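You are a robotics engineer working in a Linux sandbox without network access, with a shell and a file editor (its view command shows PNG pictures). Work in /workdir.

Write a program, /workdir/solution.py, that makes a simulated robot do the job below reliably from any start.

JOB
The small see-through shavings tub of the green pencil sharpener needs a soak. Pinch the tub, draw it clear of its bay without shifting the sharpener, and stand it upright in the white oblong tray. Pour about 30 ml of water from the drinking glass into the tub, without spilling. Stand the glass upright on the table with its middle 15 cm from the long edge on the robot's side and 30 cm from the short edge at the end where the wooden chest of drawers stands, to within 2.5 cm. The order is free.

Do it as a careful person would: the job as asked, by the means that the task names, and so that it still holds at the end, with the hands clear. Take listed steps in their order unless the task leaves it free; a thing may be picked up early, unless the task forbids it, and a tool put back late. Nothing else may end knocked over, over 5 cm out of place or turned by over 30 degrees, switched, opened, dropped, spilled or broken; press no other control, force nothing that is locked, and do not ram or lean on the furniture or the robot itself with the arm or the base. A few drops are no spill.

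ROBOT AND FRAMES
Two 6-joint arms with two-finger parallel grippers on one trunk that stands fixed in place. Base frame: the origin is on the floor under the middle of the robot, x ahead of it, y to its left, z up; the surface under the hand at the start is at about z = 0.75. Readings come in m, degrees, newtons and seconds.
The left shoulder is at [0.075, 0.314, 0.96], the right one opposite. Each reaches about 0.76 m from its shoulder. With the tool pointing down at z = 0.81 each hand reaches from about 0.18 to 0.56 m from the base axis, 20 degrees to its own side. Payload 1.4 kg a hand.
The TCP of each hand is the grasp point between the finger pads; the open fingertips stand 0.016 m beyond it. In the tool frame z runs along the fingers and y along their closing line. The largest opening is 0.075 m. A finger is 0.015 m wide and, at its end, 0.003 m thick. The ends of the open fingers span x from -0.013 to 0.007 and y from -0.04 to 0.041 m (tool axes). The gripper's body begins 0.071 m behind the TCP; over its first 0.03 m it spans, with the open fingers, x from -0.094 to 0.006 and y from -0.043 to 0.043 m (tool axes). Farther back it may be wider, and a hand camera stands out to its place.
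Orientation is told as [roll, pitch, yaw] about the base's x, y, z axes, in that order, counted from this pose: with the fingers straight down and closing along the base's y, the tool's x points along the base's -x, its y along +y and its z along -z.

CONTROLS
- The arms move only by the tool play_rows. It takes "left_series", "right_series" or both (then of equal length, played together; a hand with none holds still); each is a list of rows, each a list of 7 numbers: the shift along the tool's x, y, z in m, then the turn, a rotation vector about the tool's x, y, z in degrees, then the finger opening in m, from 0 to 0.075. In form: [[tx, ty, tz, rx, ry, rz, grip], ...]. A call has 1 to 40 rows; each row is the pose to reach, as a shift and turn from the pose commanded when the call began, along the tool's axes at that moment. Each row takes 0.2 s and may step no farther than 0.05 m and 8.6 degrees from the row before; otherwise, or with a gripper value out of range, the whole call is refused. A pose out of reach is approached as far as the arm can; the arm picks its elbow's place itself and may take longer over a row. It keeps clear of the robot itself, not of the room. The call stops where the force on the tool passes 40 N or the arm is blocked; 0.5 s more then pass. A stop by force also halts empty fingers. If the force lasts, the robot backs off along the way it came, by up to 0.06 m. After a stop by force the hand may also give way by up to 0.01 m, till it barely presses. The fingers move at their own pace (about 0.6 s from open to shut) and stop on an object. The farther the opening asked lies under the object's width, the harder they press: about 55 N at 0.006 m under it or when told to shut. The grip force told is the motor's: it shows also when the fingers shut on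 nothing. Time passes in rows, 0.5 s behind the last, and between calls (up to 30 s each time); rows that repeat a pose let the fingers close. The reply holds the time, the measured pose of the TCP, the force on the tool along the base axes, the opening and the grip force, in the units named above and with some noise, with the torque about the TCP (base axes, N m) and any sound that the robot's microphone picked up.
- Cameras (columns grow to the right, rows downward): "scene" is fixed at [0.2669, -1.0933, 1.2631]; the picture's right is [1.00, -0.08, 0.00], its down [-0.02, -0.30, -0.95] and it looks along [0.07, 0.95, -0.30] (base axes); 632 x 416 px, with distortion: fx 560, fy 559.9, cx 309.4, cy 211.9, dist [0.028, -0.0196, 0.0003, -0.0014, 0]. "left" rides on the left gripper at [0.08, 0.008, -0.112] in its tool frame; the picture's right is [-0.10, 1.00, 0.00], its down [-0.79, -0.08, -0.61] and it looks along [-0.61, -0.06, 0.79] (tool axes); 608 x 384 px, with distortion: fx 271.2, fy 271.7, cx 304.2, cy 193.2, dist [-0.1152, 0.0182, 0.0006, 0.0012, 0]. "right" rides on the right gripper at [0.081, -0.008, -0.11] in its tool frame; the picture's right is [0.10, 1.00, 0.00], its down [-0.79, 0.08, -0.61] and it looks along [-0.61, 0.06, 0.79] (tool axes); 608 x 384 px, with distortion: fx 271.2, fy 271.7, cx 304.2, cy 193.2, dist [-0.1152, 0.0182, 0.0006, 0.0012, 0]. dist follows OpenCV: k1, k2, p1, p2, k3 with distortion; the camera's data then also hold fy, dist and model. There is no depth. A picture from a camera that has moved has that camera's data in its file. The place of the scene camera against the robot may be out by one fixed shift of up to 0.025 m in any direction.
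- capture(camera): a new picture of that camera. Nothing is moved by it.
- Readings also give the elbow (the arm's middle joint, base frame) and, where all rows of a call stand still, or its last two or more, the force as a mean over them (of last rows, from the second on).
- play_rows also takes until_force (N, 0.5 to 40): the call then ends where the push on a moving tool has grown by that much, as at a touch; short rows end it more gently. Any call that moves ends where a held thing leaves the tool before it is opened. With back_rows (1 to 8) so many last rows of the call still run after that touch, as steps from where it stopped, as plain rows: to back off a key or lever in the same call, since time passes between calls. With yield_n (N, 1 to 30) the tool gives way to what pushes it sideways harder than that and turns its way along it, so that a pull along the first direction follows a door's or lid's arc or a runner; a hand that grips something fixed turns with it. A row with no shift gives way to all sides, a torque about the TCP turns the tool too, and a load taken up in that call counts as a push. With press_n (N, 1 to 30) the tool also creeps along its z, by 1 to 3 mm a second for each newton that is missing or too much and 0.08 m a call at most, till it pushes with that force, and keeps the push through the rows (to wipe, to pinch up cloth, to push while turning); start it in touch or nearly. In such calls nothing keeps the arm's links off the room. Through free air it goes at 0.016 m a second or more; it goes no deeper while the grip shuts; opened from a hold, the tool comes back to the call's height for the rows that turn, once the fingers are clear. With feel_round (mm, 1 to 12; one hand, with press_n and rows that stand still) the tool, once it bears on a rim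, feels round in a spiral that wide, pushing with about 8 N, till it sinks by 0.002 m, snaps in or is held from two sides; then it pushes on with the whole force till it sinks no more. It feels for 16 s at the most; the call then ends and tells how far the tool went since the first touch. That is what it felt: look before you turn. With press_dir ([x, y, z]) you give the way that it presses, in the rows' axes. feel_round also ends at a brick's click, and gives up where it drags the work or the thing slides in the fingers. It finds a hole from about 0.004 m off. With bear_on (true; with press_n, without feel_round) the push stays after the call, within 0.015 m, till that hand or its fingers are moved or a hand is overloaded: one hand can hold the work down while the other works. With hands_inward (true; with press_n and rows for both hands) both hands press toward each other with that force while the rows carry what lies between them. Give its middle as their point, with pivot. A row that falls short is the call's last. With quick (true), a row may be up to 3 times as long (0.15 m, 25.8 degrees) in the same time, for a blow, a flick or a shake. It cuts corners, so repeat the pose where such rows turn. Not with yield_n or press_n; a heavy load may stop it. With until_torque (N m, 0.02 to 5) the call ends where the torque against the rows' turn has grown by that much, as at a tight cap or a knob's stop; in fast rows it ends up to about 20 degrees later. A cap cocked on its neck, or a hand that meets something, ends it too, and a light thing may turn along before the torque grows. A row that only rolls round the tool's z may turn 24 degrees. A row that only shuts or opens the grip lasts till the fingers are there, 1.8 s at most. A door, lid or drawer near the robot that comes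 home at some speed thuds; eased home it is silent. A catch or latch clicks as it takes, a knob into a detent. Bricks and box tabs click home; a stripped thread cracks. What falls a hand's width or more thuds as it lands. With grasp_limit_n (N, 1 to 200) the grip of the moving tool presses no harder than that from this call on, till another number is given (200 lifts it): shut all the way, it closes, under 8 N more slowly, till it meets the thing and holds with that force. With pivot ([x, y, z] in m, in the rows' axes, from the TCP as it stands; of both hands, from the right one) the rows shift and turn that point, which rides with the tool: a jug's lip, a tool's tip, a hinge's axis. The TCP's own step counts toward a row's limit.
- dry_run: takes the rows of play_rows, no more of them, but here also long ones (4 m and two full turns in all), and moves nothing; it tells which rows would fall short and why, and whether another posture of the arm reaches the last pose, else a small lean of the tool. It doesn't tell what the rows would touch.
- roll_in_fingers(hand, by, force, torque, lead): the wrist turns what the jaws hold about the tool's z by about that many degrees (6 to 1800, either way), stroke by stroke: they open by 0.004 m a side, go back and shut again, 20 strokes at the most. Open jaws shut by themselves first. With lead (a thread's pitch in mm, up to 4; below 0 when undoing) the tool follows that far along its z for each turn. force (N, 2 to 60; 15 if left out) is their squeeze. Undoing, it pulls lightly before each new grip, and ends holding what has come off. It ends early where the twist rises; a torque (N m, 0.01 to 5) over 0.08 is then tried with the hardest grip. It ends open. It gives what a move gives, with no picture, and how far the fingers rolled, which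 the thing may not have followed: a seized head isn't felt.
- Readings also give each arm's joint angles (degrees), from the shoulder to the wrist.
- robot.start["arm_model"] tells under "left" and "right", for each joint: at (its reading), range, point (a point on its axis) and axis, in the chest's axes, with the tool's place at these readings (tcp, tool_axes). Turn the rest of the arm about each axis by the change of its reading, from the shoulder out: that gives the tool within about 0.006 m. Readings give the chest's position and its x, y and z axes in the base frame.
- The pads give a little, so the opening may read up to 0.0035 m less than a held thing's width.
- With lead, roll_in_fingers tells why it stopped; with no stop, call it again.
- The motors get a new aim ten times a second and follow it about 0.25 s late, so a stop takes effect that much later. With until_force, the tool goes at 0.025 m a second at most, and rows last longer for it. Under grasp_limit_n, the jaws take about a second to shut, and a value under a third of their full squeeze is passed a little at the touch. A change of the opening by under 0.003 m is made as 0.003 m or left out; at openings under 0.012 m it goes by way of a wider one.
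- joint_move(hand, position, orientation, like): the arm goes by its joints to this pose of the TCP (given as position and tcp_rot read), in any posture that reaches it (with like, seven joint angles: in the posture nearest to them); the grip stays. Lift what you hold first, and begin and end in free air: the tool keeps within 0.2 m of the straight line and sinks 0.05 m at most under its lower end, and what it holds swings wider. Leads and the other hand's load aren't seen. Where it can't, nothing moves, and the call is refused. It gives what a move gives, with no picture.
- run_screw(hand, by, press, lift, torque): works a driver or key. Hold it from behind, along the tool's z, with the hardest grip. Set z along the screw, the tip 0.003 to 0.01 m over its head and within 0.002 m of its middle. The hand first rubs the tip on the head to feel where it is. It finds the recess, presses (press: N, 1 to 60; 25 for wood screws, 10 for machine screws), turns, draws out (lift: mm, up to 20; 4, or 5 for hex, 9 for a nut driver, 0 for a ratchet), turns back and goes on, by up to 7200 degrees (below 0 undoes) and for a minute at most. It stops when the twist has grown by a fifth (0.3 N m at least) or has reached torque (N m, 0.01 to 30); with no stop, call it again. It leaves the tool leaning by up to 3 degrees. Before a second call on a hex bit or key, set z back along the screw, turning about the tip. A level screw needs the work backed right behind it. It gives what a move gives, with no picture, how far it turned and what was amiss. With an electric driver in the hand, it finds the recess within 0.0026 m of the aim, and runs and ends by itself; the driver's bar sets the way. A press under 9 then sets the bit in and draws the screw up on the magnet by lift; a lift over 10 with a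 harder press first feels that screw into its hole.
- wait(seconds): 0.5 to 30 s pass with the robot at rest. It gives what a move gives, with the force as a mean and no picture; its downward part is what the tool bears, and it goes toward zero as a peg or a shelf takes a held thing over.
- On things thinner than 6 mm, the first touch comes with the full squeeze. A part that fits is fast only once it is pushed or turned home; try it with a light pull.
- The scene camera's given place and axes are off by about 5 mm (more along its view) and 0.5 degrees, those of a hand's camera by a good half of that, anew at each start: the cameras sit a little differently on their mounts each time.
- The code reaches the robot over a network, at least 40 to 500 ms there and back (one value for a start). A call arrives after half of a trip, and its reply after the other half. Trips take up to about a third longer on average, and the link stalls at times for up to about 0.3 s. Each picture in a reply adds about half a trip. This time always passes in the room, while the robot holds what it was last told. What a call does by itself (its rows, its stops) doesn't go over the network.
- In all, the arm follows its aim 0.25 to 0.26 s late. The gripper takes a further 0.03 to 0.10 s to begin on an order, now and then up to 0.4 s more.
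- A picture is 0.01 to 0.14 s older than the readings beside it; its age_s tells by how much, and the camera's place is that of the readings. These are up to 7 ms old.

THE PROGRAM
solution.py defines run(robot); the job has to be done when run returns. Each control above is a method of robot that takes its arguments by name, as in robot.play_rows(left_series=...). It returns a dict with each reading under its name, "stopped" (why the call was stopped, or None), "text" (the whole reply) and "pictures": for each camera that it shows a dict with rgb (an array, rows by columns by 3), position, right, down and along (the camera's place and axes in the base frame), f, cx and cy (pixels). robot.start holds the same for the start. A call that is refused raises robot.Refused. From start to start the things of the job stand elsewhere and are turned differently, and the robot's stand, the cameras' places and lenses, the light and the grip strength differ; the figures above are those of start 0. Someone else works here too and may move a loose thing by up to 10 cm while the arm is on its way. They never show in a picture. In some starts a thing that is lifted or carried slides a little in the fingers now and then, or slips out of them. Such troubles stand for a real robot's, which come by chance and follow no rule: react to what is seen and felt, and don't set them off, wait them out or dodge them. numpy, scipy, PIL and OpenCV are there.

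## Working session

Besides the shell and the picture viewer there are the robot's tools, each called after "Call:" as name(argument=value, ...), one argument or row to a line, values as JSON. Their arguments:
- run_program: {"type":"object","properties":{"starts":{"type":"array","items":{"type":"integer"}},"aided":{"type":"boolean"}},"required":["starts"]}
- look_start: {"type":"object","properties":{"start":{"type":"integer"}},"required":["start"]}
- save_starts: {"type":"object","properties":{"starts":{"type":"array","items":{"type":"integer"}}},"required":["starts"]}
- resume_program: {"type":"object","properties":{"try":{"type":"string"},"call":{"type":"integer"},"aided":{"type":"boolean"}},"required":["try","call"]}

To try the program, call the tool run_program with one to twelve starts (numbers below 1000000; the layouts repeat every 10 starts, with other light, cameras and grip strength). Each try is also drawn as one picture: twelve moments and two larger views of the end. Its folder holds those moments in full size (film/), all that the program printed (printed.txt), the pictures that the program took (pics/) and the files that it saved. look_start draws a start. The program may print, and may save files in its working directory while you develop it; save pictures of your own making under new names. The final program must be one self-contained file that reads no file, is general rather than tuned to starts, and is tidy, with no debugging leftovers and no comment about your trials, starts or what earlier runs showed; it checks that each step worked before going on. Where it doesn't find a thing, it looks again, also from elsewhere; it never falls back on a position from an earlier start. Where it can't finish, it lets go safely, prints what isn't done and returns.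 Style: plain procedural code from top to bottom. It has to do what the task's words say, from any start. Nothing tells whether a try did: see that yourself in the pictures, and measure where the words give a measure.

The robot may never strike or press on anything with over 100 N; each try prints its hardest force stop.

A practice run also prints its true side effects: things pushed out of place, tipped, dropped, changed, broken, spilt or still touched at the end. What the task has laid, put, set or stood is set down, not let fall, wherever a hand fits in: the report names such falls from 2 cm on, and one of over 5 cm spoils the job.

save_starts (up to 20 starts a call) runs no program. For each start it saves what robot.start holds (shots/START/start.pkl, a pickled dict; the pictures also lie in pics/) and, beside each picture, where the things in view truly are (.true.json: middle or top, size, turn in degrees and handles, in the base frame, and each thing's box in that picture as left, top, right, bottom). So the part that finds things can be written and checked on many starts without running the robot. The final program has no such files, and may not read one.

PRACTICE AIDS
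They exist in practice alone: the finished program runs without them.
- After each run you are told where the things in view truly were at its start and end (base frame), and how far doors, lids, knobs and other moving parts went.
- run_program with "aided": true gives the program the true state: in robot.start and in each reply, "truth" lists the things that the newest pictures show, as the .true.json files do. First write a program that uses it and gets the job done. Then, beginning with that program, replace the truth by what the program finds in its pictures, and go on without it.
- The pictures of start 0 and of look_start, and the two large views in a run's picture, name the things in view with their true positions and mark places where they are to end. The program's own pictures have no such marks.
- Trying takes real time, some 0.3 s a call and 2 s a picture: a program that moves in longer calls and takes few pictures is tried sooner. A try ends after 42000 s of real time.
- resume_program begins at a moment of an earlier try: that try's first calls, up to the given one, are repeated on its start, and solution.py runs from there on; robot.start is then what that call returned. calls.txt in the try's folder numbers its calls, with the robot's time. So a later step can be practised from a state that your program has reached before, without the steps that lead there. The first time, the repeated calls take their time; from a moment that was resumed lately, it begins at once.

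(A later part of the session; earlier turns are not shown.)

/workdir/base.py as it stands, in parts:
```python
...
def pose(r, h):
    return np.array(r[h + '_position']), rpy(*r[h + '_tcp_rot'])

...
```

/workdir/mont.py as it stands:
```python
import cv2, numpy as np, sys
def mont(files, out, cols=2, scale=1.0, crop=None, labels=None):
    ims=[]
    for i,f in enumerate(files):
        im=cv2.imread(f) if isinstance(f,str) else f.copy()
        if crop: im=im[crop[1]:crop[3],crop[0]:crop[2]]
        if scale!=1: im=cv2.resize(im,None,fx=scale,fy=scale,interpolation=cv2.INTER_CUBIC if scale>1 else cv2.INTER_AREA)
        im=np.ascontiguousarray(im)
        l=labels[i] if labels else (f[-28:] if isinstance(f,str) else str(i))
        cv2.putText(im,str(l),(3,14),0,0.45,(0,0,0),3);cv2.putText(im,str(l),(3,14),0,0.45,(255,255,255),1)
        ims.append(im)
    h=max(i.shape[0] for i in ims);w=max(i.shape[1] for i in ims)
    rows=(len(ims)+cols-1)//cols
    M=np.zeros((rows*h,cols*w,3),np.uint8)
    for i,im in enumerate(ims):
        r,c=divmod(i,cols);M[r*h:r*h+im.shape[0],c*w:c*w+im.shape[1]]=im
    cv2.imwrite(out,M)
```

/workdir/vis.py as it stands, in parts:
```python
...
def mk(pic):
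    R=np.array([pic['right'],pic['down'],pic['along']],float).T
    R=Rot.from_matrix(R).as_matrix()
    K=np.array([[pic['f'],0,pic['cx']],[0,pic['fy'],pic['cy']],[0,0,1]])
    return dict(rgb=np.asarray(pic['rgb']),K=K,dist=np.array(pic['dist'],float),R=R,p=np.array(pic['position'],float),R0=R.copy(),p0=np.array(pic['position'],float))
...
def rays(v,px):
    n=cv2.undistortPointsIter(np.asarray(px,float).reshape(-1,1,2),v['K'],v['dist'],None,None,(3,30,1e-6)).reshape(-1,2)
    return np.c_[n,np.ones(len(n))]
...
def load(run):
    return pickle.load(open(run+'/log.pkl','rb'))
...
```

View /workdir/v/a.png

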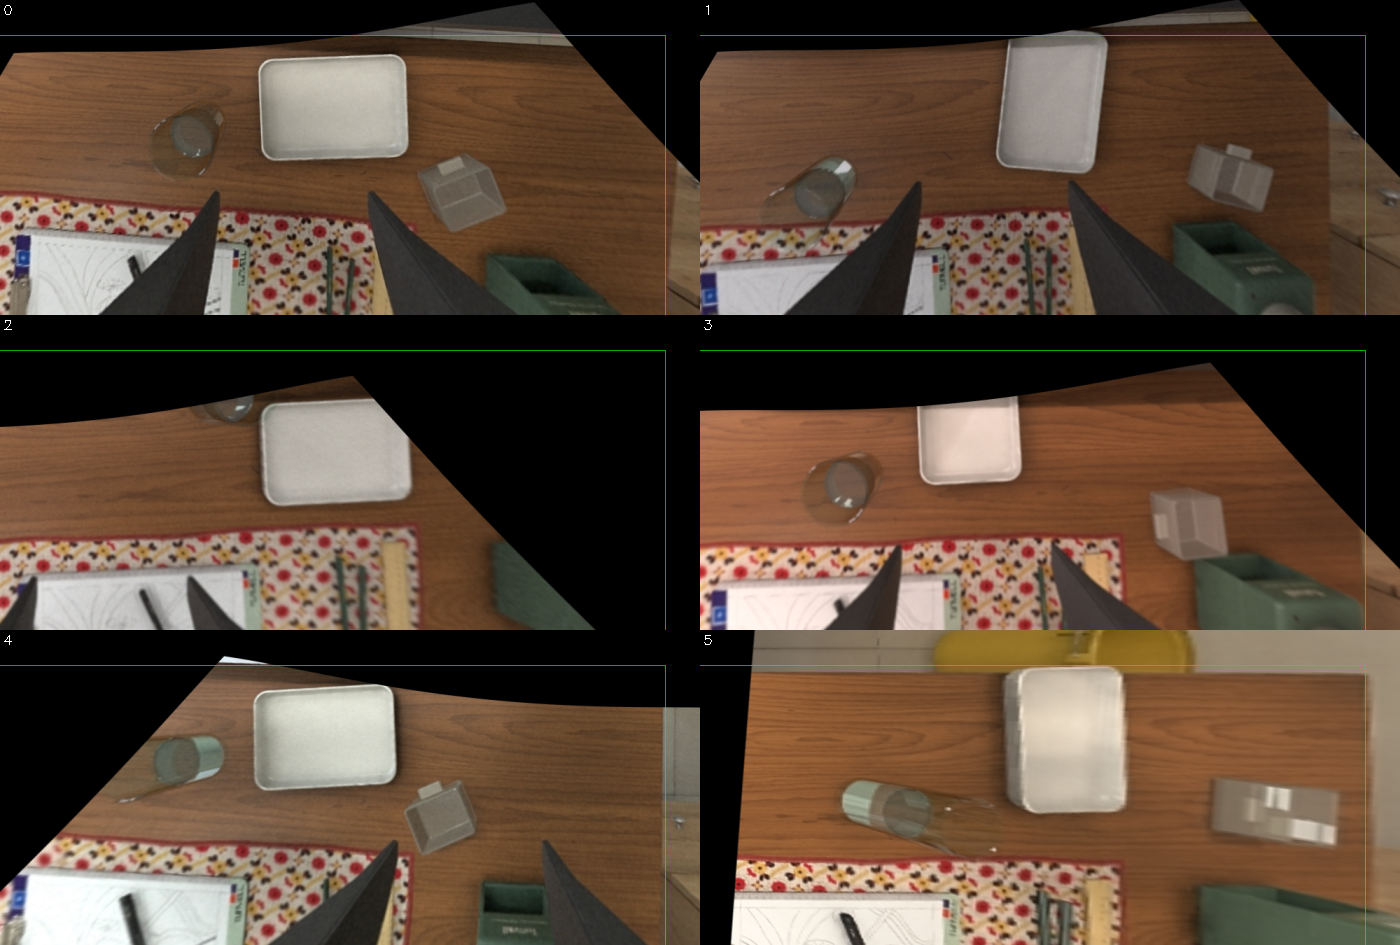

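Call:
run_program(
  starts=[0,3,5],
  aided=true,
)

```text
start 0: the program ran to its end; ended at 98 s after 59 calls; force stops 0; side effects: none; picture: runs/003_start0/film.png
truly, at the start (base frame, m): shavings tub middle [0.46, 0.256, 0.77], turned -5.0 degrees; palette top [0.366, 0.006, 0.754], turned 1.0 degrees; brush water glass middle [0.456, -0.266, 0.793], turned -18.0 degrees; front table edge top [0.4, -0.3, 0.75], turned -90.0 degrees; palette tray middle [0.366, 0.006, 0.758], turned 1.0 degrees
truly, at the end (base frame, m): shavings tub middle [0.46, 0.256, 0.77], turned -5.0 degrees; palette top [0.366, 0.006, 0.754], turned 1.0 degrees; brush water glass middle [0.456, -0.266, 0.793], turned -18.0 degrees; front table edge top [0.4, -0.3, 0.75], turned -90.0 degrees; palette tray middle [0.366, 0.006, 0.758], turned 1.0 degrees; electric pencil sharpener middle [0.62, 0.25, 0.816], turned -90.0 degrees
truly, parts that move: wire clip turns from 0 (shut) to 48 (open) degrees: 0.3 at the start, 0.3 to 0.3 on the way, 0.3 at the end
 0.3225 -0.2956  0.9795] err mm [ 0.2 -0.5  2.6] deg [ 0.2 -0.3  0.3] F [-0.9, -0.6, 0.1] g 0.0751 0.0 q [0.8, 7.2, 0.0, 96.4, 76.1, 89.8, -0.4] None []
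move right t 58.5 cmd [ 0.3413 -0.2501  0.9538] err mm [-1.8 -1.3  1.4] deg [ 0.2  0.  -0.1] F [-2.5, -1.7, -0.9] g 0.0751 0.0 q [9.8, 12.4, 0.0, 96.5, 71.1, 89.8, -0.2] None []
move right t 61.9 cmd [ 0.3115 -0.0196  0.9528] err mm [-0.5 -0.5  1.7] deg [ 0.5 -0.3 -0.5] F [-4.7, -4.7, -2.7] g 0.0751 0.1 q [48.0, 33.5, 0.0, 66.9, 79.1, 89.9, 0.4] None []
move right t 65.5 cmd [ 0.4363 -0.309   0.9786] err mm [-1.6 -1.1  1.5] deg [-0.1 -0.5 -0.1] F [-6.4, 0.8, -2.6] g 0.0751 0.0 q [-1.5, 34.2, 0.0, 59.9, 85.4, 90.1, 0.0] None []
move right t 68.4 cmd [ 0.3543 -0.3506  0.9454] err mm [ 1.4  1.3 -1.8] deg [ 0.5  0.2 -0.7] F [4.4, -0.1, 1.0] g 0.0751 0.1 q [5.8, 7.6, 0.0, 108.4, 56.9, 111.8, -24.8] None []
move right t 71.7 cmd [ 0.3318 -0.2538  0.9526] err mm [ 0.4  0.2 -0.9] deg [-0.4  0.2  0.6] F [3.0, 0.1, 1.5] g 0.0751 0.0 q [1.8, 6.4, 0.0, 104.7, 64.6, 76.4, -1.6] None []
move right t 74.7 cmd [ 0.4599 -0.1787  0.9736] err mm [-0.2 -1.2  3.2] deg [ 0.3 -0.4 -0.1] F [-11.1, -2.9, -3.9] g 0.0751 0.1 q [16.1, 36.3, 0.0, 56.4, 79.1, 93.8, 20.5] None []
move right t 78.5 cmd [ 0.255  -0.0845  0.947 ] err mm [ 0.   1.  -1.7] deg [ 0.1  0.5 -0.2] F [1.2, 2.5, -0.1] g 0.0751 0.0 q [57.3, 8.4, 0.0, 104.3, 61.5, 105.8, -2.3] None []
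move right t 82.2 cmd [ 0.4608 -0.3575  0.9775] err mm [-2.  -0.8  2.9] deg [-0.1 -0.3 -0.2] F [-6.8, 1.1, -2.8] g 0.0751 0.1 q [-5.9, 35.2, 0.0, 57.3, 87.0, 82.4, -64.3] None []
move right t 87.1 cmd [ 0.4046 -0.2382  0.9346] err mm [ 0.4 -0.8  2. ] deg [ 0.3 -0.3  0. ] F [-3.1, -0.8, -0.8] g 0.0751 0.1 q [14.8, 18.3, 0.0, 92.5, 65.5, 113.1, 63.7] None []
move right t 89.8 cmd [ 0.4371 -0.1468  0.9477] err mm [-0.3 -2.3  2.8] deg [-0.1 -0.7 -0.9] F [-4.9, -2.4, -2.0] g 0.0751 0.1 q [16.3, 37.3, 0.0, 62.1, 80.7, 88.3, 51.2] None []
move right t 92.0 cmd [ 0.3873 -0.3444  0.9477] err mm [ 35.  144.    0.5] deg [ 17.9 -14.8 -45.9] F [-7.8, -1.9, -2.5] g 0.0751 0.1 q [13.8, 40.0, 0.0, 58.9, 87.8, 94.2, 30.9] None []
move right t 93.8 cmd [ 0.3011 -0.0768  0.9439] err mm [ 123.9 -117.6    6.9] deg [   1.4  -11.3 -131.9] F [-5.5, -1.4, -1.7] g 0.0751 0.0 q [15.0, 40.3, 0.0, 57.6, 87.7, 94.6, 29.0] None []
move right t 96.9 cmd [ 0.4366 -0.2036  0.9613] err mm [-194.    -6.5   -7.8] deg [   1.3  -11.  -131.1] F [2.8, 0.1, 0.6] g 0.0751 0.0 q [21.2, -1.5, 0.0, 112.8, 79.4, 98.1, 70.0] None []

start 3: the program ran to its end; ended at 77 s after 59 calls; force stops 0; side effects: none; picture: runs/003_start3/film.png
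truly, at the start (base frame, m): shavings tub middle [0.371, 0.195, 0.77], turned -64.0 degrees; palette top [0.278, 0.025, 0.754], turned -84.0 degrees; brush water glass middle [0.315, -0.155, 0.793], turned -157.0 degrees; front table edge top [0.3, -0.25, 0.75], turned -90.0 degrees; palette tray middle [0.278, 0.025, 0.758], turned -84.0 degrees; electric pencil sharpener middle [0.52, 0.3, 0.816], turned -90.0 degrees; HB drawing pencil middle [0.564, 0.039, 0.754], turned -103.0 degrees; 2B drawing pencil middle [0.566, 0.065, 0.754], turned -105.0 degrees; marker middle [0.573, -0.221, 0.759], turned -82.0 degrees; ruler middle [0.62, 0.118, 0.753], turned 1.0 degrees; electric pencil sharpener plug middle [0.649, 0.38, 0.771], turned -90.0 degrees
truly, at the end (base frame, m): shavings tub middle [0.389, 0.182, 0.77], turned -86.0 degrees; palette top [0.278, 0.025, 0.754], turned -84.0 degrees; brush water glass middle [0.315, -0.155, 0.793], turned -157.0 degrees; front table edge top [0.3, -0.25, 0.75], turned -90.0 degrees; palette tray middle [0.278, 0.025, 0.758], turned -84.0 degrees; electric pencil sharpener middle [0.52, 0.3, 0.816], turned -90.0 degrees; marker middle [0.573, -0.221, 0.759], turned -82.0 degrees; 2B drawing pencil middle [0.566, 0.065, 0.754], turned -105.0 degrees; HB drawing pencil middle [0.564, 0.039, 0.754], turned -103.0 degrees; drawing middle [0.6, -0.25, 0.754], its own corners [[0.495, -0.102, 0.754], [0.495, -0.399, 0.754], [0.705, -0.399, 0.754], [0.705, -0.102, 0.754]], 100% lying open; clipboard middle [0.603, -0.25, 0.756], turned -90.0 degrees; ruler middle [0.62, 0.118, 0.753], turned 1.0 degrees; flowered tablecloth middle [0.641, -0.245, 0.75], its own corners [[0.438, 0.157, 0.751], [0.438, -0.642, 0.751],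 [0.848, -0.645, 0.751], [0.848, 0.155, 0.751]], 100% lying open
truly, parts that move: wire clip turns from 0 (shut) to 48 (open) degrees: 0.3 at the start, 0.3 to 0.3 on the way, 0.3 at the end
45.0 cmd [ 0.3225 -0.2956  0.9795] err mm [-0.2  0.7  2.2] deg [ 0.5 -0.2  0. ] F [-1.1, -1.1, 0.7] g 0.0749 0.1 q [0.8, 7.2, 0.0, 96.5, 76.1, 89.5, -0.2] None []
move right t 46.8 cmd [ 0.3413 -0.2501  0.9538] err mm [-2.  -0.2  1.7] deg [ 0.3 -0.4 -0.2] F [-3.2, -0.9, -0.3] g 0.0749 0.2 q [9.9, 12.0, 0.0, 96.9, 70.8, 89.8, 0.0] None []
move right t 49.3 cmd [ 0.3115 -0.0196  0.9528] err mm [-0.9 -0.8  2. ] deg [ 0.6 -0.3 -0.6] F [-2.8, -4.0, -2.7] g 0.0749 0.1 q [48.0, 33.3, 0.0, 66.9, 79.1, 89.8, 0.5] None []
move right t 52.2 cmd [ 0.4363 -0.309   0.9786] err mm [-0.9 -0.9  2.2] deg [-0.2 -0.6 -0.1] F [-11.1, 0.1, -4.5] g 0.0749 0.0 q [-1.4, 34.2, 0.0, 59.7, 85.5, 90.2, 0.1] None []
move right t 54.5 cmd [ 0.3543 -0.3506  0.9454] err mm [ 0.6  0.4 -1.1] deg [ 0.1  0.5 -0.4] F [4.7, -0.2, 1.4] g 0.0749 0.0 q [5.8, 7.4, 0.0, 108.6, 57.0, 112.1, -25.3] None []
move right t 57.0 cmd [ 0.3318 -0.2538  0.9526] err mm [ 1.8 -0.7 -0.1] deg [-0.4  0.1  0.7] F [2.9, 0.4, 1.7] g 0.0749 0.1 q [1.6, 6.6, 0.0, 104.3, 64.8, 76.3, -1.9] None []
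move right t 59.2 cmd [ 0.4599 -0.1787  0.9736] err mm [1.3 1.6 2.7] deg [ 0.4 -0.6  0.3] F [-5.5, -2.8, -2.5] g 0.0749 0.1 q [16.5, 36.7, 0.0, 55.8, 79.1, 93.9, 20.5] None []
move right t 62.3 cmd [ 0.255  -0.0845  0.947 ] err mm [ 0.6  1.4 -2. ] deg [-0.1  0.4 -0.2] F [1.2, 2.6, 0.9] g 0.0749 0.0 q [57.3, 8.6, 0.0, 104.1, 61.5, 105.9, -2.3] None []
move right t 65.4 cmd [ 0.4608 -0.3575  0.9775] err mm [ 1.9 -1.2  0.8] deg [-0.5 -0.3 -0.4] F [-7.2, 1.3, -2.7] g 0.0749 0.2 q [-5.8, 36.3, 0.0, 56.2, 87.0, 82.7, -64.0] None []
move right t 69.5 cmd [ 0.4046 -0.2382  0.9346] err mm [ 2.  -0.2  2.9] deg [ 0.4 -0.9  0.3] F [0.9, 0.2, 0.4] g 0.0749 0.0 q [14.9, 18.0, 0.0, 92.6, 65.0, 113.1, 63.5] None []
move right t 71.7 cmd [ 0.4371 -0.1468  0.9477] err mm [-1.2 -0.5  2.4] deg [-0.2 -0.6 -0.5] F [-5.7, -2.4, -1.8] g 0.0749 0.0 q [16.6, 37.4, 0.0, 61.9, 80.7, 88.3, 51.1] None []
move right t 73.2 cmd [ 0.3873 -0.3444  0.9477] err mm [ 35.5 146.6   1.9] deg [ 18.2 -15.1 -45.9] F [3.8, 1.1, 1.9] g 0.0749 0.0 q [14.1, 39.9, 0.0, 58.6, 87.8, 94.1, 31.3] None []
move right t 74.3 cmd [ 0.3011 -0.0768  0.9439] err mm [ 122.9 -115.1    7.1] deg [   1.4  -11.2 -131.7] F [-5.3, -1.3, -1.2] g 0.0749 0.0 q [15.3, 40.3, 0.0, 57.5, 87.8, 94.6, 29.2] None []
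move right t 76.6 cmd [ 0.4366 -0.2036  0.9613] err mm [-192.8   -3.9   -7.6] deg [   1.4  -10.8 -130.6] F [3.0, -0.2, 1.1] g 0.0749 0.1 q [21.8, -1.0, 0.0, 112.3, 79.5, 98.0, 70.1] None []

start 5: the program ran to its end; ended at 82 s after 59 calls; force stops 0; side effects: none; picture: runs/003_start5/film.png
truly, at the start (base frame, m): shavings tub middle [0.388, 0.326, 0.77], turned -108.0 degrees; palette top [0.275, 0.076, 0.754], turned 172.0 degrees; brush water glass middle [0.374, -0.233, 0.793], turned 3.0 degrees; front table edge top [0.3, -0.25, 0.75], turned -90.0 degrees; palette tray middle [0.275, 0.076, 0.758], turned 172.0 degrees; electric pencil sharpener middle [0.52, 0.3, 0.816], turned -90.0 degrees; electric pencil sharpener cord middle [0.601, 0.355, 0.791]; HB drawing pencil middle [0.564, 0.039, 0.754], turned -103.0 degrees; 2B drawing pencil middle [0.566, 0.065, 0.754], turned -105.0 degrees; ruler middle [0.62, 0.118, 0.753], turned 1.0 degrees; electric pencil sharpener plug middle [0.649, 0.38, 0.771], turned -90.0 degrees; marker middle [0.573, -0.221, 0.759], turned -82.0 degrees
truly, at the end (base frame, m): shavings tub middle [0.388, 0.326, 0.77], turned -108.0 degrees; palette top [0.275, 0.076, 0.754], turned 172.0 degrees; brush water glass middle [0.374, -0.233, 0.793], turned 3.0 degrees; front table edge top [0.3, -0.25, 0.75], turned -90.0 degrees; palette tray middle [0.275, 0.076, 0.758], turned 172.0 degrees; electric pencil sharpener middle [0.52, 0.3, 0.816], turned -90.0 degrees; marker middle [0.573, -0.221, 0.759], turned -82.0 degrees; 2B drawing pencil middle [0.566, 0.065, 0.754], turned -105.0 degrees; HB drawing pencil middle [0.564, 0.039, 0.754], turned -103.0 degrees; drawing middle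 [0.6, -0.25, 0.754], its own corners [[0.495, -0.102, 0.754], [0.495, -0.399, 0.754], [0.705, -0.399, 0.754], [0.705, -0.102, 0.754]], 100% lying open; clipboard middle [0.603, -0.25, 0.756], turned -90.0 degrees; ruler middle [0.62, 0.118, 0.753], turned 1.0 degrees; electric pencil sharpener cord middle [0.601, 0.355, 0.791]; flowered tablecloth middle [0.641, -0.245, 0.75], its own corners [[0.438, 0.157, 0.751], [0.438, -0.642, 0.751], [0.848, -0.645, 0.751], [0.848, 0.155, 0.751]], 100% lying open
truly, parts that move: wire clip turns from 0 (shut) to 48 (open) degrees: 0.3 at the start, 0.3 to 0.3 on the way, 0.3 at the end
 []
move right t 47.6 cmd [ 0.3225 -0.2956  0.9795] err mm [-0.5  0.7  3.1] deg [ 0.2 -0.5  0. ] F [0.3, 0.1, 0.0] g 0.075 0.0 q [1.0, 6.9, 0.0, 96.6, 76.1, 89.8, -0.1] None []
move right t 49.5 cmd [ 0.3413 -0.2501  0.9538] err mm [-1.8 -0.3  2.7] deg [ 0.2 -0.2  0. ] F [-1.7, -1.0, 0.9] g 0.075 0.1 q [10.0, 12.2, 0.0, 96.4, 71.2, 89.8, -0.1] None []
move right t 52.2 cmd [ 0.3115 -0.0196  0.9528] err mm [-2.1 -0.8  1.7] deg [ 0.2 -0.1 -0.2] F [-3.6, -4.0, -1.9] g 0.075 0.1 q [48.2, 33.5, 0.0, 66.8, 79.4, 89.9, 0.3] None []
move right t 55.3 cmd [ 0.4363 -0.309   0.9786] err mm [-1.6 -0.7  2. ] deg [-0.2 -0.4 -0.3] F [-5.8, 0.2, -1.2] g 0.075 0.0 q [-1.4, 34.3, 0.0, 59.7, 85.7, 90.2, 0.3] None []
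move right t 57.8 cmd [ 0.3543 -0.3506  0.9454] err mm [ 1.7  1.  -1.3] deg [ 0.4  0.3 -0.5] F [4.3, 1.4, 0.8] g 0.075 0.1 q [5.9, 7.6, 0.0, 108.3, 56.9, 112.0, -25.0] None []
move right t 60.5 cmd [ 0.3318 -0.2538  0.9526] err mm [ 1.  -0.7 -1.2] deg [-0.5  0.2  0.5] F [2.7, 1.0, 1.2] g 0.075 0.0 q [1.6, 6.5, 0.0, 104.6, 64.7, 76.4, -1.7] None []
move right t 62.8 cmd [ 0.4599 -0.1787  0.9736] err mm [-2.  -1.6  2.2] deg [ 0.3 -0.4  0. ] F [-10.8, -3.5, -4.3] g 0.075 0.1 q [16.2, 35.7, 0.0, 57.6, 78.6, 93.8, 20.4] None []
move right t 66.1 cmd [ 0.255  -0.0845  0.947 ] err mm [-0.9  1.  -1.9] deg [-0.3  0.5 -0.2] F [1.2, 2.6, 0.5] g 0.075 0.0 q [57.5, 8.5, 0.0, 104.2, 61.7, 105.9, -2.2] None []
move right t 69.4 cmd [ 0.4608 -0.3575  0.9775] err mm [-2.1 -0.7  1.7] deg [-0.4 -0.2 -0.1] F [-6.6, 1.1, -1.7] g 0.075 0.1 q [-5.7, 35.1, 0.0, 57.8, 86.6, 82.6, -64.3] None []
move right t 73.7 cmd [ 0.4046 -0.2382  0.9346] err mm [1.6 0.8 3.7] deg [ 0.4 -0.5  0.3] F [0.4, -0.8, 1.0] g 0.075 0.1 q [15.0, 18.4, 0.0, 92.1, 65.7, 113.1, 63.7] None []
move right t 76.0 cmd [ 0.4371 -0.1468  0.9477] err mm [-1.2 -2.5  1.5] deg [-0.3 -0.4 -0.5] F [-8.5, -3.5, -2.9] g 0.075 0.0 q [16.4, 37.5, 0.0, 62.0, 80.8, 88.4, 50.8] None []
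move right t 77.7 cmd [ 0.3873 -0.3444  0.9477] err mm [ 35.3 143.9  -0.2] deg [ 18.2 -14.8 -45.8] F [2.6, 0.8, 1.1] g 0.075 0.0 q [13.8, 39.8, 0.0, 59.3, 87.3, 94.1, 30.8] None []
move right t 79.0 cmd [ 0.3011 -0.0768  0.9439] err mm [ 123.8 -117.4    6.7] deg [   1.5  -11.1 -131.4] F [0.5, -0.8, -0.2] g 0.075 0.0 q [15.0, 40.3, 0.0, 57.7, 87.6, 94.6, 28.6] None []
move right t 81.5 cmd [ 0.4366 -0.2036  0.9613] err mm [-194.3   -5.1   -8.9] deg [   1.2  -11.2 -130.8] F [3.4, 0.4, 1.7] g 0.075 0.0 q [21.7, -1.3, 0.0, 112.9, 79.3, 98.2, 70.3] None []
```

```bash
cd /workdir
python3 -c "
from vis import *
L=load('runs/003_start0')
for tag,r,c in L:
    if tag=='move' and abs(r['t']-92.0)<0.1: print([l for l in r['text'].split('\n') if not l.startswith(('left_','right_','chest'))]); print([k for k in r])
import base
d=pickle.load(open('shots/0/start.pkl','rb'))
for h,pts in (('right',[(236,147),(373,160),(118,273),(475,272),(224,290),(367,305),(165,272),(428,275),(205,272),(298,275),(298,303),(128,325),(160,345),(430,345),(185,383),(420,383)]),):
    v=mk(d['pictures'][h]); p,R=base.pose(d,h)
    c=R.T@(v['p']-p); print(c)
    D=rays(v,pts)@v['R'].T@R
    for q,dd in zip(pts,D): print(q,(c+dd*(0.006-c[0])/dd[0]).round(3),(c+dd*(-0.071-c[2])/dd[2]).round(3))
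for i in range(8):
    d=pickle.load(open(f'shots/{i}/start.pkl','rb'))
    for h in ('left','right'):
        v=mk(d['pictures'][h]); p,R=base.pose(d,h); print(i,h,R.T@(v['p']-p),Rot.from_matrix(R.T@v['R']).as_rotvec(degrees=True).round(1),v['K'][[0,0,1],[0,2,2]],v['dist'][:2],end=' ')
    print()
"
```

```text
['t: 92.0', 'right hand out of reach, approached as far as the arm can: row 3 (row 3: joint 4 at its end (1 is at the shoulder); short by 0.011 m and 4.0 degrees)', "right joints allow a turn about the tool's z of: [90.0, -20.0]"]
['stopped', 'text', 't', 'left_position', 'left_tcp_rot', 'left_contact_force', 'left_moment', 'left_grip_width', 'left_finger_force', 'left_joint angles', 'left_elbow', 'right_position', 'right_tcp_rot', 'right_contact_force', 'right_moment', 'right_grip_width', 'right_finger_force', 'right_joint angles', 'right_elbow', 'right hand out of reach, approached as far as the arm can', "right joints allow a turn about the tool's z of", 'chest position', 'chest axes', 'truth', 'pictures']
[ 0.0814 -0.0075 -0.1099]
(236, 147) [ 0.006 -0.039  0.025] [ 0.06  -0.017 -0.071]
(373, 160) [0.006 0.039 0.024] [ 0.059  0.006 -0.071]
(118, 273) [ 0.006 -0.06  -0.061] [ 0.021 -0.05  -0.071]
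(475, 272) [ 0.006  0.064 -0.052] [ 0.031  0.041 -0.071]
(224, 290) [ 0.006 -0.025 -0.064] [ 0.018 -0.022 -0.071]
(367, 305) [ 0.006  0.019 -0.066] [ 0.014  0.016 -0.071]
(165, 272) [ 0.006 -0.045 -0.059] [ 0.024 -0.037 -0.071]
(428, 275) [ 0.006  0.044 -0.054] [ 0.029  0.028 -0.071]
(205, 272) [ 0.006 -0.033 -0.058] [ 0.025 -0.026 -0.071]
(298, 275) [ 0.006 -0.002 -0.056] [ 0.027 -0.004 -0.071]
(298, 303) [ 0.006 -0.002 -0.067] [ 0.014 -0.003 -0.071]
(128, 325) [ 0.006 -0.049 -0.078] [-0.01  -0.058 -0.071]
(160, 345) [ 0.006 -0.038 -0.082] [-0.024 -0.051 -0.071]
(430, 345) [ 0.006  0.036 -0.079] [-0.013  0.047 -0.071]
(185, 383) [ 0.006 -0.029 -0.09 ] [-0.069 -0.051 -0.071]
(420, 383) [ 0.006  0.03  -0.089] [-0.057  0.061 -0.071]
0 left [ 0.0797  0.006  -0.1126] [-28.4 -31.5  91.8] [271.2 304.2 193.2] [-0.1152  0.0182] 0 right [ 0.0814 -0.0075 -0.1099] [-30.6 -27.8  81.2] [271.2 304.2 193.2] [-0.1152  0.0182] 
1 left [ 0.0816  0.0071 -0.112 ] [-28.4 -31.4  91.9] [271.2 304.2 193.2] [-0.1152  0.0182] 1 right [ 0.0795 -0.008  -0.1109] [-30.6 -27.7  81.2] [271.2 304.2 193.2] [-0.1152  0.0182] 
2 left [ 0.081   0.0057 -0.1121] [-28.4 -31.5  91.8] [271.2 304.2 193.2] [-0.1152  0.0182] 2 right [ 0.0799 -0.0072 -0.1109] [-30.5 -27.8  81. ] [271.2 304.2 193.2] [-0.1152  0.0182] 
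3 left [ 0.0798  0.0065 -0.1121] [-28.5 -31.3  91.9] [271.2 304.2 193.2] [-0.1152  0.0182] 3 right [ 0.0803 -0.0079 -0.1111] [-30.7 -27.7  81.1] [271.2 304.2 193.2] [-0.1152  0.0182] 
4 left [ 0.0812  0.0061 -0.1124] [-28.4 -31.4  91.8] [271.2 304.2 193.2] [-0.1152  0.0182] 4 right [ 0.0799 -0.0073 -0.1112] [-30.6 -27.7  81.2] [271.2 304.2 193.2] [-0.1152  0.0182] 
5 left [ 0.078   0.0076 -0.1121] [-28.4 -31.3  91.8] [271.2 304.2 193.2] [-0.1152  0.0182] 5 right [ 0.0806 -0.0076 -0.1112] [-30.5 -27.7  81.1] [271.2 304.2 193.2] [-0.1152  0.0182] 
6 left [ 0.0809  0.0062 -0.1122] [-28.4 -31.3  91.7] [271.2 304.2 193.2] [-0.1152  0.0182] 6 right [ 0.0798 -0.0074 -0.1113] [-30.5 -27.8  81.1] [271.2 304.2 193.2] [-0.1152  0.0182] 
7 left [ 0.0815  0.0066 -0.112 ] [-28.5 -31.3  91.8] [271.2 304.2 193.2] [-0.1152  0.0182] 7 right [ 0.0798 -0.0072 -0.1112] [-30.6 -27.7  81.1] [271.2 304.2 193.2] [-0.1152  0.0182] 
```

```bash
cd /workdir; cat > loc.py <<'E'
import time, pickle, sys
import numpy as np, cv2
from scipy.spatial.transform import Rotation as Rot
from scipy.optimize import least_squares
from mont import mont
import base
np.set_printoptions(suppress=True, precision=4, linewidth=170)
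TZ=0.75; F=272.0; W,H=780,500
K=np.array([[F,0,W/2],[0,F,H/2],[0,0,1]]); Ki=np.linalg.inv(K)
X0,Y0,NX,NY,RES=0.05,-0.75,850,1350,0.001
def mkview(pic,r,h):
    Kc=np.array([[pic['f'],0,pic['cx']],[0,pic['fy'],pic['cy']],[0,0,1]])
    mx,my=cv2.initUndistortRectifyMap(Kc,np.array(pic['dist'],float),None,K,(W,H),cv2.CV_32FC1)
    rgb=np.asarray(pic['rgb']); ok=(mx>1)&(my>1)&(mx<rgb.shape[1]-2)&(my<rgb.shape[0]-2)
    R=Rot.from_matrix(np.array([pic['right'],pic['down'],pic['along']],float).T).as_matrix(); p=np.array(pic['position'],float)
    v=dict(rgb=cv2.remap(rgb,mx,my,cv2.INTER_CUBIC,borderMode=cv2.BORDER_REPLICATE),R=R,p=p,R0=R.copy(),p0=p.copy(),hand=h,q=r[h+'_joint angles'],F=r[h+'_contact_force'],M=r[h+'_moment'])
    tp,tR=base.pose(r,h); v['tp'],v['tR']=tp,tR
    m=ok.astype(np.uint8); g=r[h+'_grip_width']/2
    parts=[[(0.01,s*g,0.022),(0.01,s*(g+.004),0.022),(-.012,s*g,0.02),(0.008,s*(g+.024),-.055),(0.008,s*g,-.055),(-.09,s*g,-.06),(-.09,s*(g+.024),-.07)] for s in(-1,1)]
    parts.append([(x,y,z) for x in(.008,-.09) for y in(-.065,.065) for z in(-.055,-.13)])
    for P in parts:
        hull=cv2.convexHull(project(v,np.array(P)@tR.T+tp).astype(np.int32)); cv2.fillConvexPoly(m,hull,0); cv2.polylines(m,[hull],True,0,16)
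    v['free']=m
    v['lum']=np.log(v['rgb'].astype(np.float32)@np.float32([.45,.4,.15])+8)
    return v
def project(v,P):
    c=(np.asarray(P)-v['p'])@v['R']
    return c[...,:2]/np.maximum(c[...,2:],1e-3)*F+K[:2,2]
def onplane(v,px,z=TZ):
    d=np.c_[(px-K[:2,2])/F,np.ones(len(px))]@v['R'].T
    return v['p']+d*((z-v['p'][2])/d[:,2:3])
def topH(v,z=TZ,res=RES):
    return K@v['R'].T@np.array([[0,res,X0-v['p'][0]],[res,0,Y0-v['p'][1]],[0,0,z-v['p'][2]]])
def top(v,img,z=TZ,flag=cv2.INTER_LINEAR):
    return cv2.warpPerspective(img,topH(v,z),(NY,NX),flags=flag|cv2.WARP_INVERSE_MAP)
GX,GY=np.meshgrid(X0+RES*np.arange(NX,dtype=np.float32),Y0+RES*np.arange(NY,dtype=np.float32),indexing='ij',sparse=True)
def sharp(v):
    a=v['R'][:,2].astype(np.float32); p=v['p'].astype(np.float32); h=p[2]-np.float32(TZ)
    depth=(GX-p[0])*a[0]+(GY-p[1])*a[1]-h*a[2]
    d2=(GX-p[0])**2+(GY-p[1])**2+h*h
    return (depth>0.02)*np.float32(F*RES)*h/d2   # px per cell, worst direction
def grain(v):
    s=sharp(v); ok=(top(v,v['free'],flag=cv2.INTER_NEAREST)>0)&(s>0.27)
    L=top(v,cv2.GaussianBlur(v['lum'],(0,0),0.6)); m=ok.astype(np.float32)
    B=lambda a,sg:cv2.GaussianBlur(a,(0,0),sg)
    b=(B(L,1.0)-B(L*m,4)/(B(m,4)+1e-6))*m
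    b/=np.sqrt(cv2.blur(b*b,(15,15))+0.012**2)
    ok=cv2.erode(ok.astype(np.uint8),np.ones((5,5)))
    return b*ok,ok*np.minimum(s,1)
def match(a,wa,b,wb,search,half=24,step=32,thr=0.5):
    k=np.ones((2*half+1,)*2,np.uint8)
    good=cv2.erode(((wa>0)&(wb>0)).astype(np.uint8),k)
    out=[]; m=half+search
    for i in range(m,NX-m-1,step):
        for j in range(m,NY-m-1,step):
            if not good[i,j]: continue
            t=a[i-half:i+half+1,j-half:j+half+1]
            c=cv2.matchTemplate(b[i-m:i+m+1,j-m:j+m+1],t,cv2.TM_CCOEFF_NORMED)
            _,best,_,(x,y)=cv2.minMaxLoc(c)
            if best<thr or min(x,y)<1 or max(x,y)>2*search-1: continue
            n=c[y-1:y+2,x-1:x+2]
            g=np.array([n[2,1]-n[0,1],n[1,2]-n[1,0]])/2; xy=-(n[2,2]+n[0,0]-n[0,2]-n[2,0])/4
            Hs=np.array([[2*best-n[2,1]-n[0,1],xy],[xy,2*best-n[1,2]-n[1,0]]])
            if np.linalg.det(Hs)<1e-5: continue
            d=np.linalg.solve(Hs,g).clip(-1,1)
            out.append([i,j,i+y-search+d[0],j+x-search+d[1],*np.linalg.cholesky(Hs/np.trace(Hs)).ravel(),best])
    o=np.array(out).reshape(-1,9)
    P=lambda ij:np.c_[ij*RES+[X0,Y0],np.full(len(ij),TZ)]
    return P(o[:,:2]),P(o[:,2:4]),o[:,4:8].reshape(-1,2,2),o[:,8]
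def setx(v,x):
    # turn about the read TCP (tool axes, rad), then shift
    T=v['tR']@Rot.from_rotvec(x[3:]).as_matrix()@v['tR'].T
    v['x']=x; v['R']=T@v['R0']; v['p']=v['tp']+T@(v['p0']-v['tp'])+x[:3]
def moved(v,x):
    u={k:v[k] for k in('tR','tp','R0','p0')}; setx(u,x); return u
def pairres(a,b,pa,pb,Wt):
    d=(onplane(a,pa)-onplane(b,pb))[:,:2]
    s=(a['p0'][2]+b['p0'][2]-2*TZ)/(a['p'][2]+b['p'][2]-2*TZ)
    return np.einsum('ni,nij->nj',d*s,Wt)
def ba(V,pairs,scales,sp=0.005,sr=0.03):
    n=len(V)
    for sc in scales:
        A=np.zeros((6*n,6*n)); g=np.zeros(6*n); x=np.concatenate([v['x'] for v in V]); inl=[]
        D=[[moved(v,v['x']+1e-5*e) for e in np.eye(6)] for v in V]
        for i,j,pa,pb,Wt in pairs:
            r=pairres(V[i],V[j],pa,pb,Wt)
            J=np.stack([pairres(u,V[j],pa,pb,Wt)-r for u in D[i]]+[pairres(V[i],u,pa,pb,Wt)-r for u in D[j]],-1)/1e-5
            e=(r*r).sum(1)/sc**2; w=1/(1+e)**2/max(sc,0.0007)**2; inl.append(np.sqrt((r*r).sum(1)))
            ix=np.r_[6*i:6*i+6,6*j:6*j+6]
            A[np.ix_(ix,ix)]+=np.einsum('n,nki,nkj->ij',w,J,J); g[ix]+=np.einsum('n,nki,nk->i',w,J,r)
        same=np.array([[a['hand']==b['hand'] for a in V] for b in V],float)
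        C=np.kron(same,np.diag([0.004**2]*3+[0.05**2]*3))+np.kron(np.eye(n),np.diag([sp**2]*3+[sr**2]*3))
        Ci=np.linalg.inv(C); x=x-np.linalg.solve(A+Ci,g+Ci@x)
        for v,xx in zip(V,x.reshape(-1,6)): setx(v,xx)
    return inl
def solve(V,verbose=True):
    for v in V: setx(v,np.zeros(6))
    for it,(search,half,step,scales) in enumerate([(30,32,56,[.02,.01,.01,.005,.005,.002,.002,.001]),(20,24,48,[.01,.005,.005,.002,.002,.001,.001]),(8,24,40,[.003,.002,.001,.001,.0005,.0005]),(4,24,32,[.001,.0005,.0005,.0005])]):
        t0=time.time(); G=[grain(v) for v in V]; pairs=[]
        for i in range(len(V)):
            for j in range(i):
                if it==0 and V[i]['hand']!=V[j]['hand']: continue
                A,B,Wt,c=match(*G[i],*G[j],search,half,step,0.35 if it==0 else 0.5)
                if len(A)>3: pairs.append((i,j,project(V[i],A),project(V[j],B),Wt))
        inl=ba(V,pairs,scales); e=np.concatenate(inl)
        if verbose: print(it,len(pairs),len(e),'inl',(e<0.0007).mean().round(2),'med',np.median(e)*1000,round(time.time()-t0,1))
    for v in V: v['n']=0
    for (i,j,*_),e in zip(pairs,inl): V[i]['n']+=(e<.0007).sum(); V[j]['n']+=(e<.0007).sum()
def views(run):
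    L=pickle.load(open(run+'/log.pkl','rb')); V=[]; last=None
    for tag,r,c in L:
        if 'left_position' in r: last=r
        for h,pic in r['pictures'].items():
            if h!='scene': V.append(mkview(pic,last,h)); V[-1]['truth']={t['name']:t for t in r.get('truth',[])}
    return V
if __name__=='__main__':
    run=sys.argv[1]; V=views(run); solve(V)
    for v in V: print(v['hand'][0],v['n'],(v['x'][:3]*1000).round(1),np.degrees(v['x'][3:]).round(2),np.delete(v['q'],2))
    pickle.dump(V,open(run+'/V.pkl','wb'))
    G=[grain(v) for v in V]; M=sum(g*w**2 for g,w in G)/(sum(w**2 for g,w in G)+1e-6)
    cv2.imwrite('v/a.png',(M*70+128).clip(0,255))
E
time python3 loc.py runs/003_start5
```

```text
0 165 1649 inl 0.79 med 0.27705482638675927 3.7
1 343 5034 inl 0.85 med 0.18993462889313933 6.4
2 364 7273 inl 0.88 med 0.16472293556758205 6.1
3 379 11163 inl 0.91 med 0.1430904774595113 7.5
r 995 [-0.6  6.8  1.6] [-2.22 -0.64  2.4 ] [46.4 22.2 73.1 84.8 89.6 46.1]
l 699 [ 4.8 -2.5 -5.3] [ 1.09 -3.76  0.72] [ 9.9  4.9 94.8 81.  90.4  9.9]
l 734 [ 2.  -5.5 -5.8] [ 0.38 -3.86  0.58] [21.1 49.7 40.5 88.3 90.1  1.1]
l 524 [ 4.7  0.1 -5.7] [ 0.68 -3.88  0.88] [ 0.2 19.5 85.8 74.5 90.1  0.5]
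l 768 [-0.  -9.5 -6.4] [ 0.39 -3.72  0.73] [33.6 38.8 58.6 81.6 89.9  1.4]
l 525 [ -0.5 -12.2  -6. ] [ 0.31 -3.59  0.72] [42.2 14.3 89.6 75.8 89.9  1.4]
l 115 [-3.2  5.  -5.6] [ 2.81 -1.09  2.87] [-25.7  25.6  85.3  68.6  61.6  55.6]
l 550 [ 0.8 -0.5 -2.6] [ 3.59 -0.83  0.3 ] [ 18.7   1.9 104.7  73.2  98.7  65.2]
l 805 [-3.4 -8.  -0.7] [ 2.8  -1.43  0.16] [ 52.7   8.5  99.8  58.3 101.4  58.2]
l 692 [ 3.  -1.  -2.7] [ 2.6  -2.71  0.94] [11.5  5.6 97.8 71.  91.1 36.9]
l 772 [-0.7 -4.9 -9.3] [ 1.96 -2.66  2.1 ] [32.7 42.  55.1 88.  66.6 36.1]
l 782 [-0.7 -5.1 -9.3] [ 1.93 -2.65  2.09] [32.8 42.  55.  88.  66.6 36.1]
l 555 [-0.1 -7.4 -7.9] [ 0.84 -3.06  2.12] [34.9 35.9 70.1 76.2 64.  15.8]
l 410 [-10.3  -2.3   0.6] [ 0.82 -0.    4.08] [ 14.2  38.8 100.1  -0.1  21.   61.9]
l 213 [-8.1 -0.1  0.4] [2.18 1.79 3.18] [ 11.    8.7 147.3  19.6  55.1 117.4]
l 102 [ 1.4 -3.1 -5. ] [ 0.1  -3.47  2.76] [12.  38.4 99.7 44.4 57.7 -3.4]
r 1026 [2.7 3.2 2.6] [-1.82 -2.3   2.45] [ 1.   6.9 96.6 76.1 89.8 -0.1]
r 956 [1.9 4.5 2.7] [-1.72 -2.16  2.44] [10.  12.2 96.4 71.2 89.8 -0.1]
r 556 [-2.9  5.6 -0. ] [-1.64 -2.15  2.31] [48.2 33.5 66.8 79.4 89.9  0.3]
r 997 [1.6 2.1 1.6] [-1.76 -2.25  2.36] [-1.4 34.3 59.7 85.7 90.2  0.3]
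r 662 [-0.5  5.5 -0.2] [-1.14 -2.31  3.12] [  5.9   7.6 108.3  56.9 112.  -25. ]
r 962 [2.6 2.7 5.2] [-1.52 -2.19  1.77] [  1.6   6.5 104.6  64.7  76.4  -1.7]
r 756 [-0.1  2.8  2.6] [-2.12 -1.46  2.53] [16.2 35.7 57.6 78.6 93.8 20.4]
r 604 [-5.7  7.3  1.3] [-1.89 -1.69  2.74] [ 57.5   8.5 104.2  61.7 105.9  -2.2]
r 491 [-2.1  1.6  1.6] [ 0.93 -2.77  2.14] [ -5.7  35.1  57.8  86.6  82.6 -64.3]
r 461 [1.6 2.4 2.6] [-2.12  0.56  3.08] [ 15.   18.4  92.1  65.7 113.1  63.7]
r 809 [2.4 0.4 2.4] [-2.45 -0.46  2.47] [16.4 37.5 62.  80.8 88.4 50.8]
r 1001 [2.1 4.5 0.1] [-2.59 -1.25  2.4 ] [13.8 39.8 59.3 87.3 94.1 30.8]
r 1058 [2.2 3.  0.1] [-2.55 -1.27  2.73] [15.  40.3 57.7 87.6 94.6 28.6]
r 788 [5.1 4.5 2.4] [-2.6   0.76  2.75] [ 21.7  -1.3 112.9  79.3  98.2  70.3][ WARN:0@25.239] global loadsave.cpp:1063 imwrite_ Unsupported depth image for selected encoder is fallbacked to CV_8U.

real	0m25.449s
user	0m27.667s
sys	0m1.185s
```

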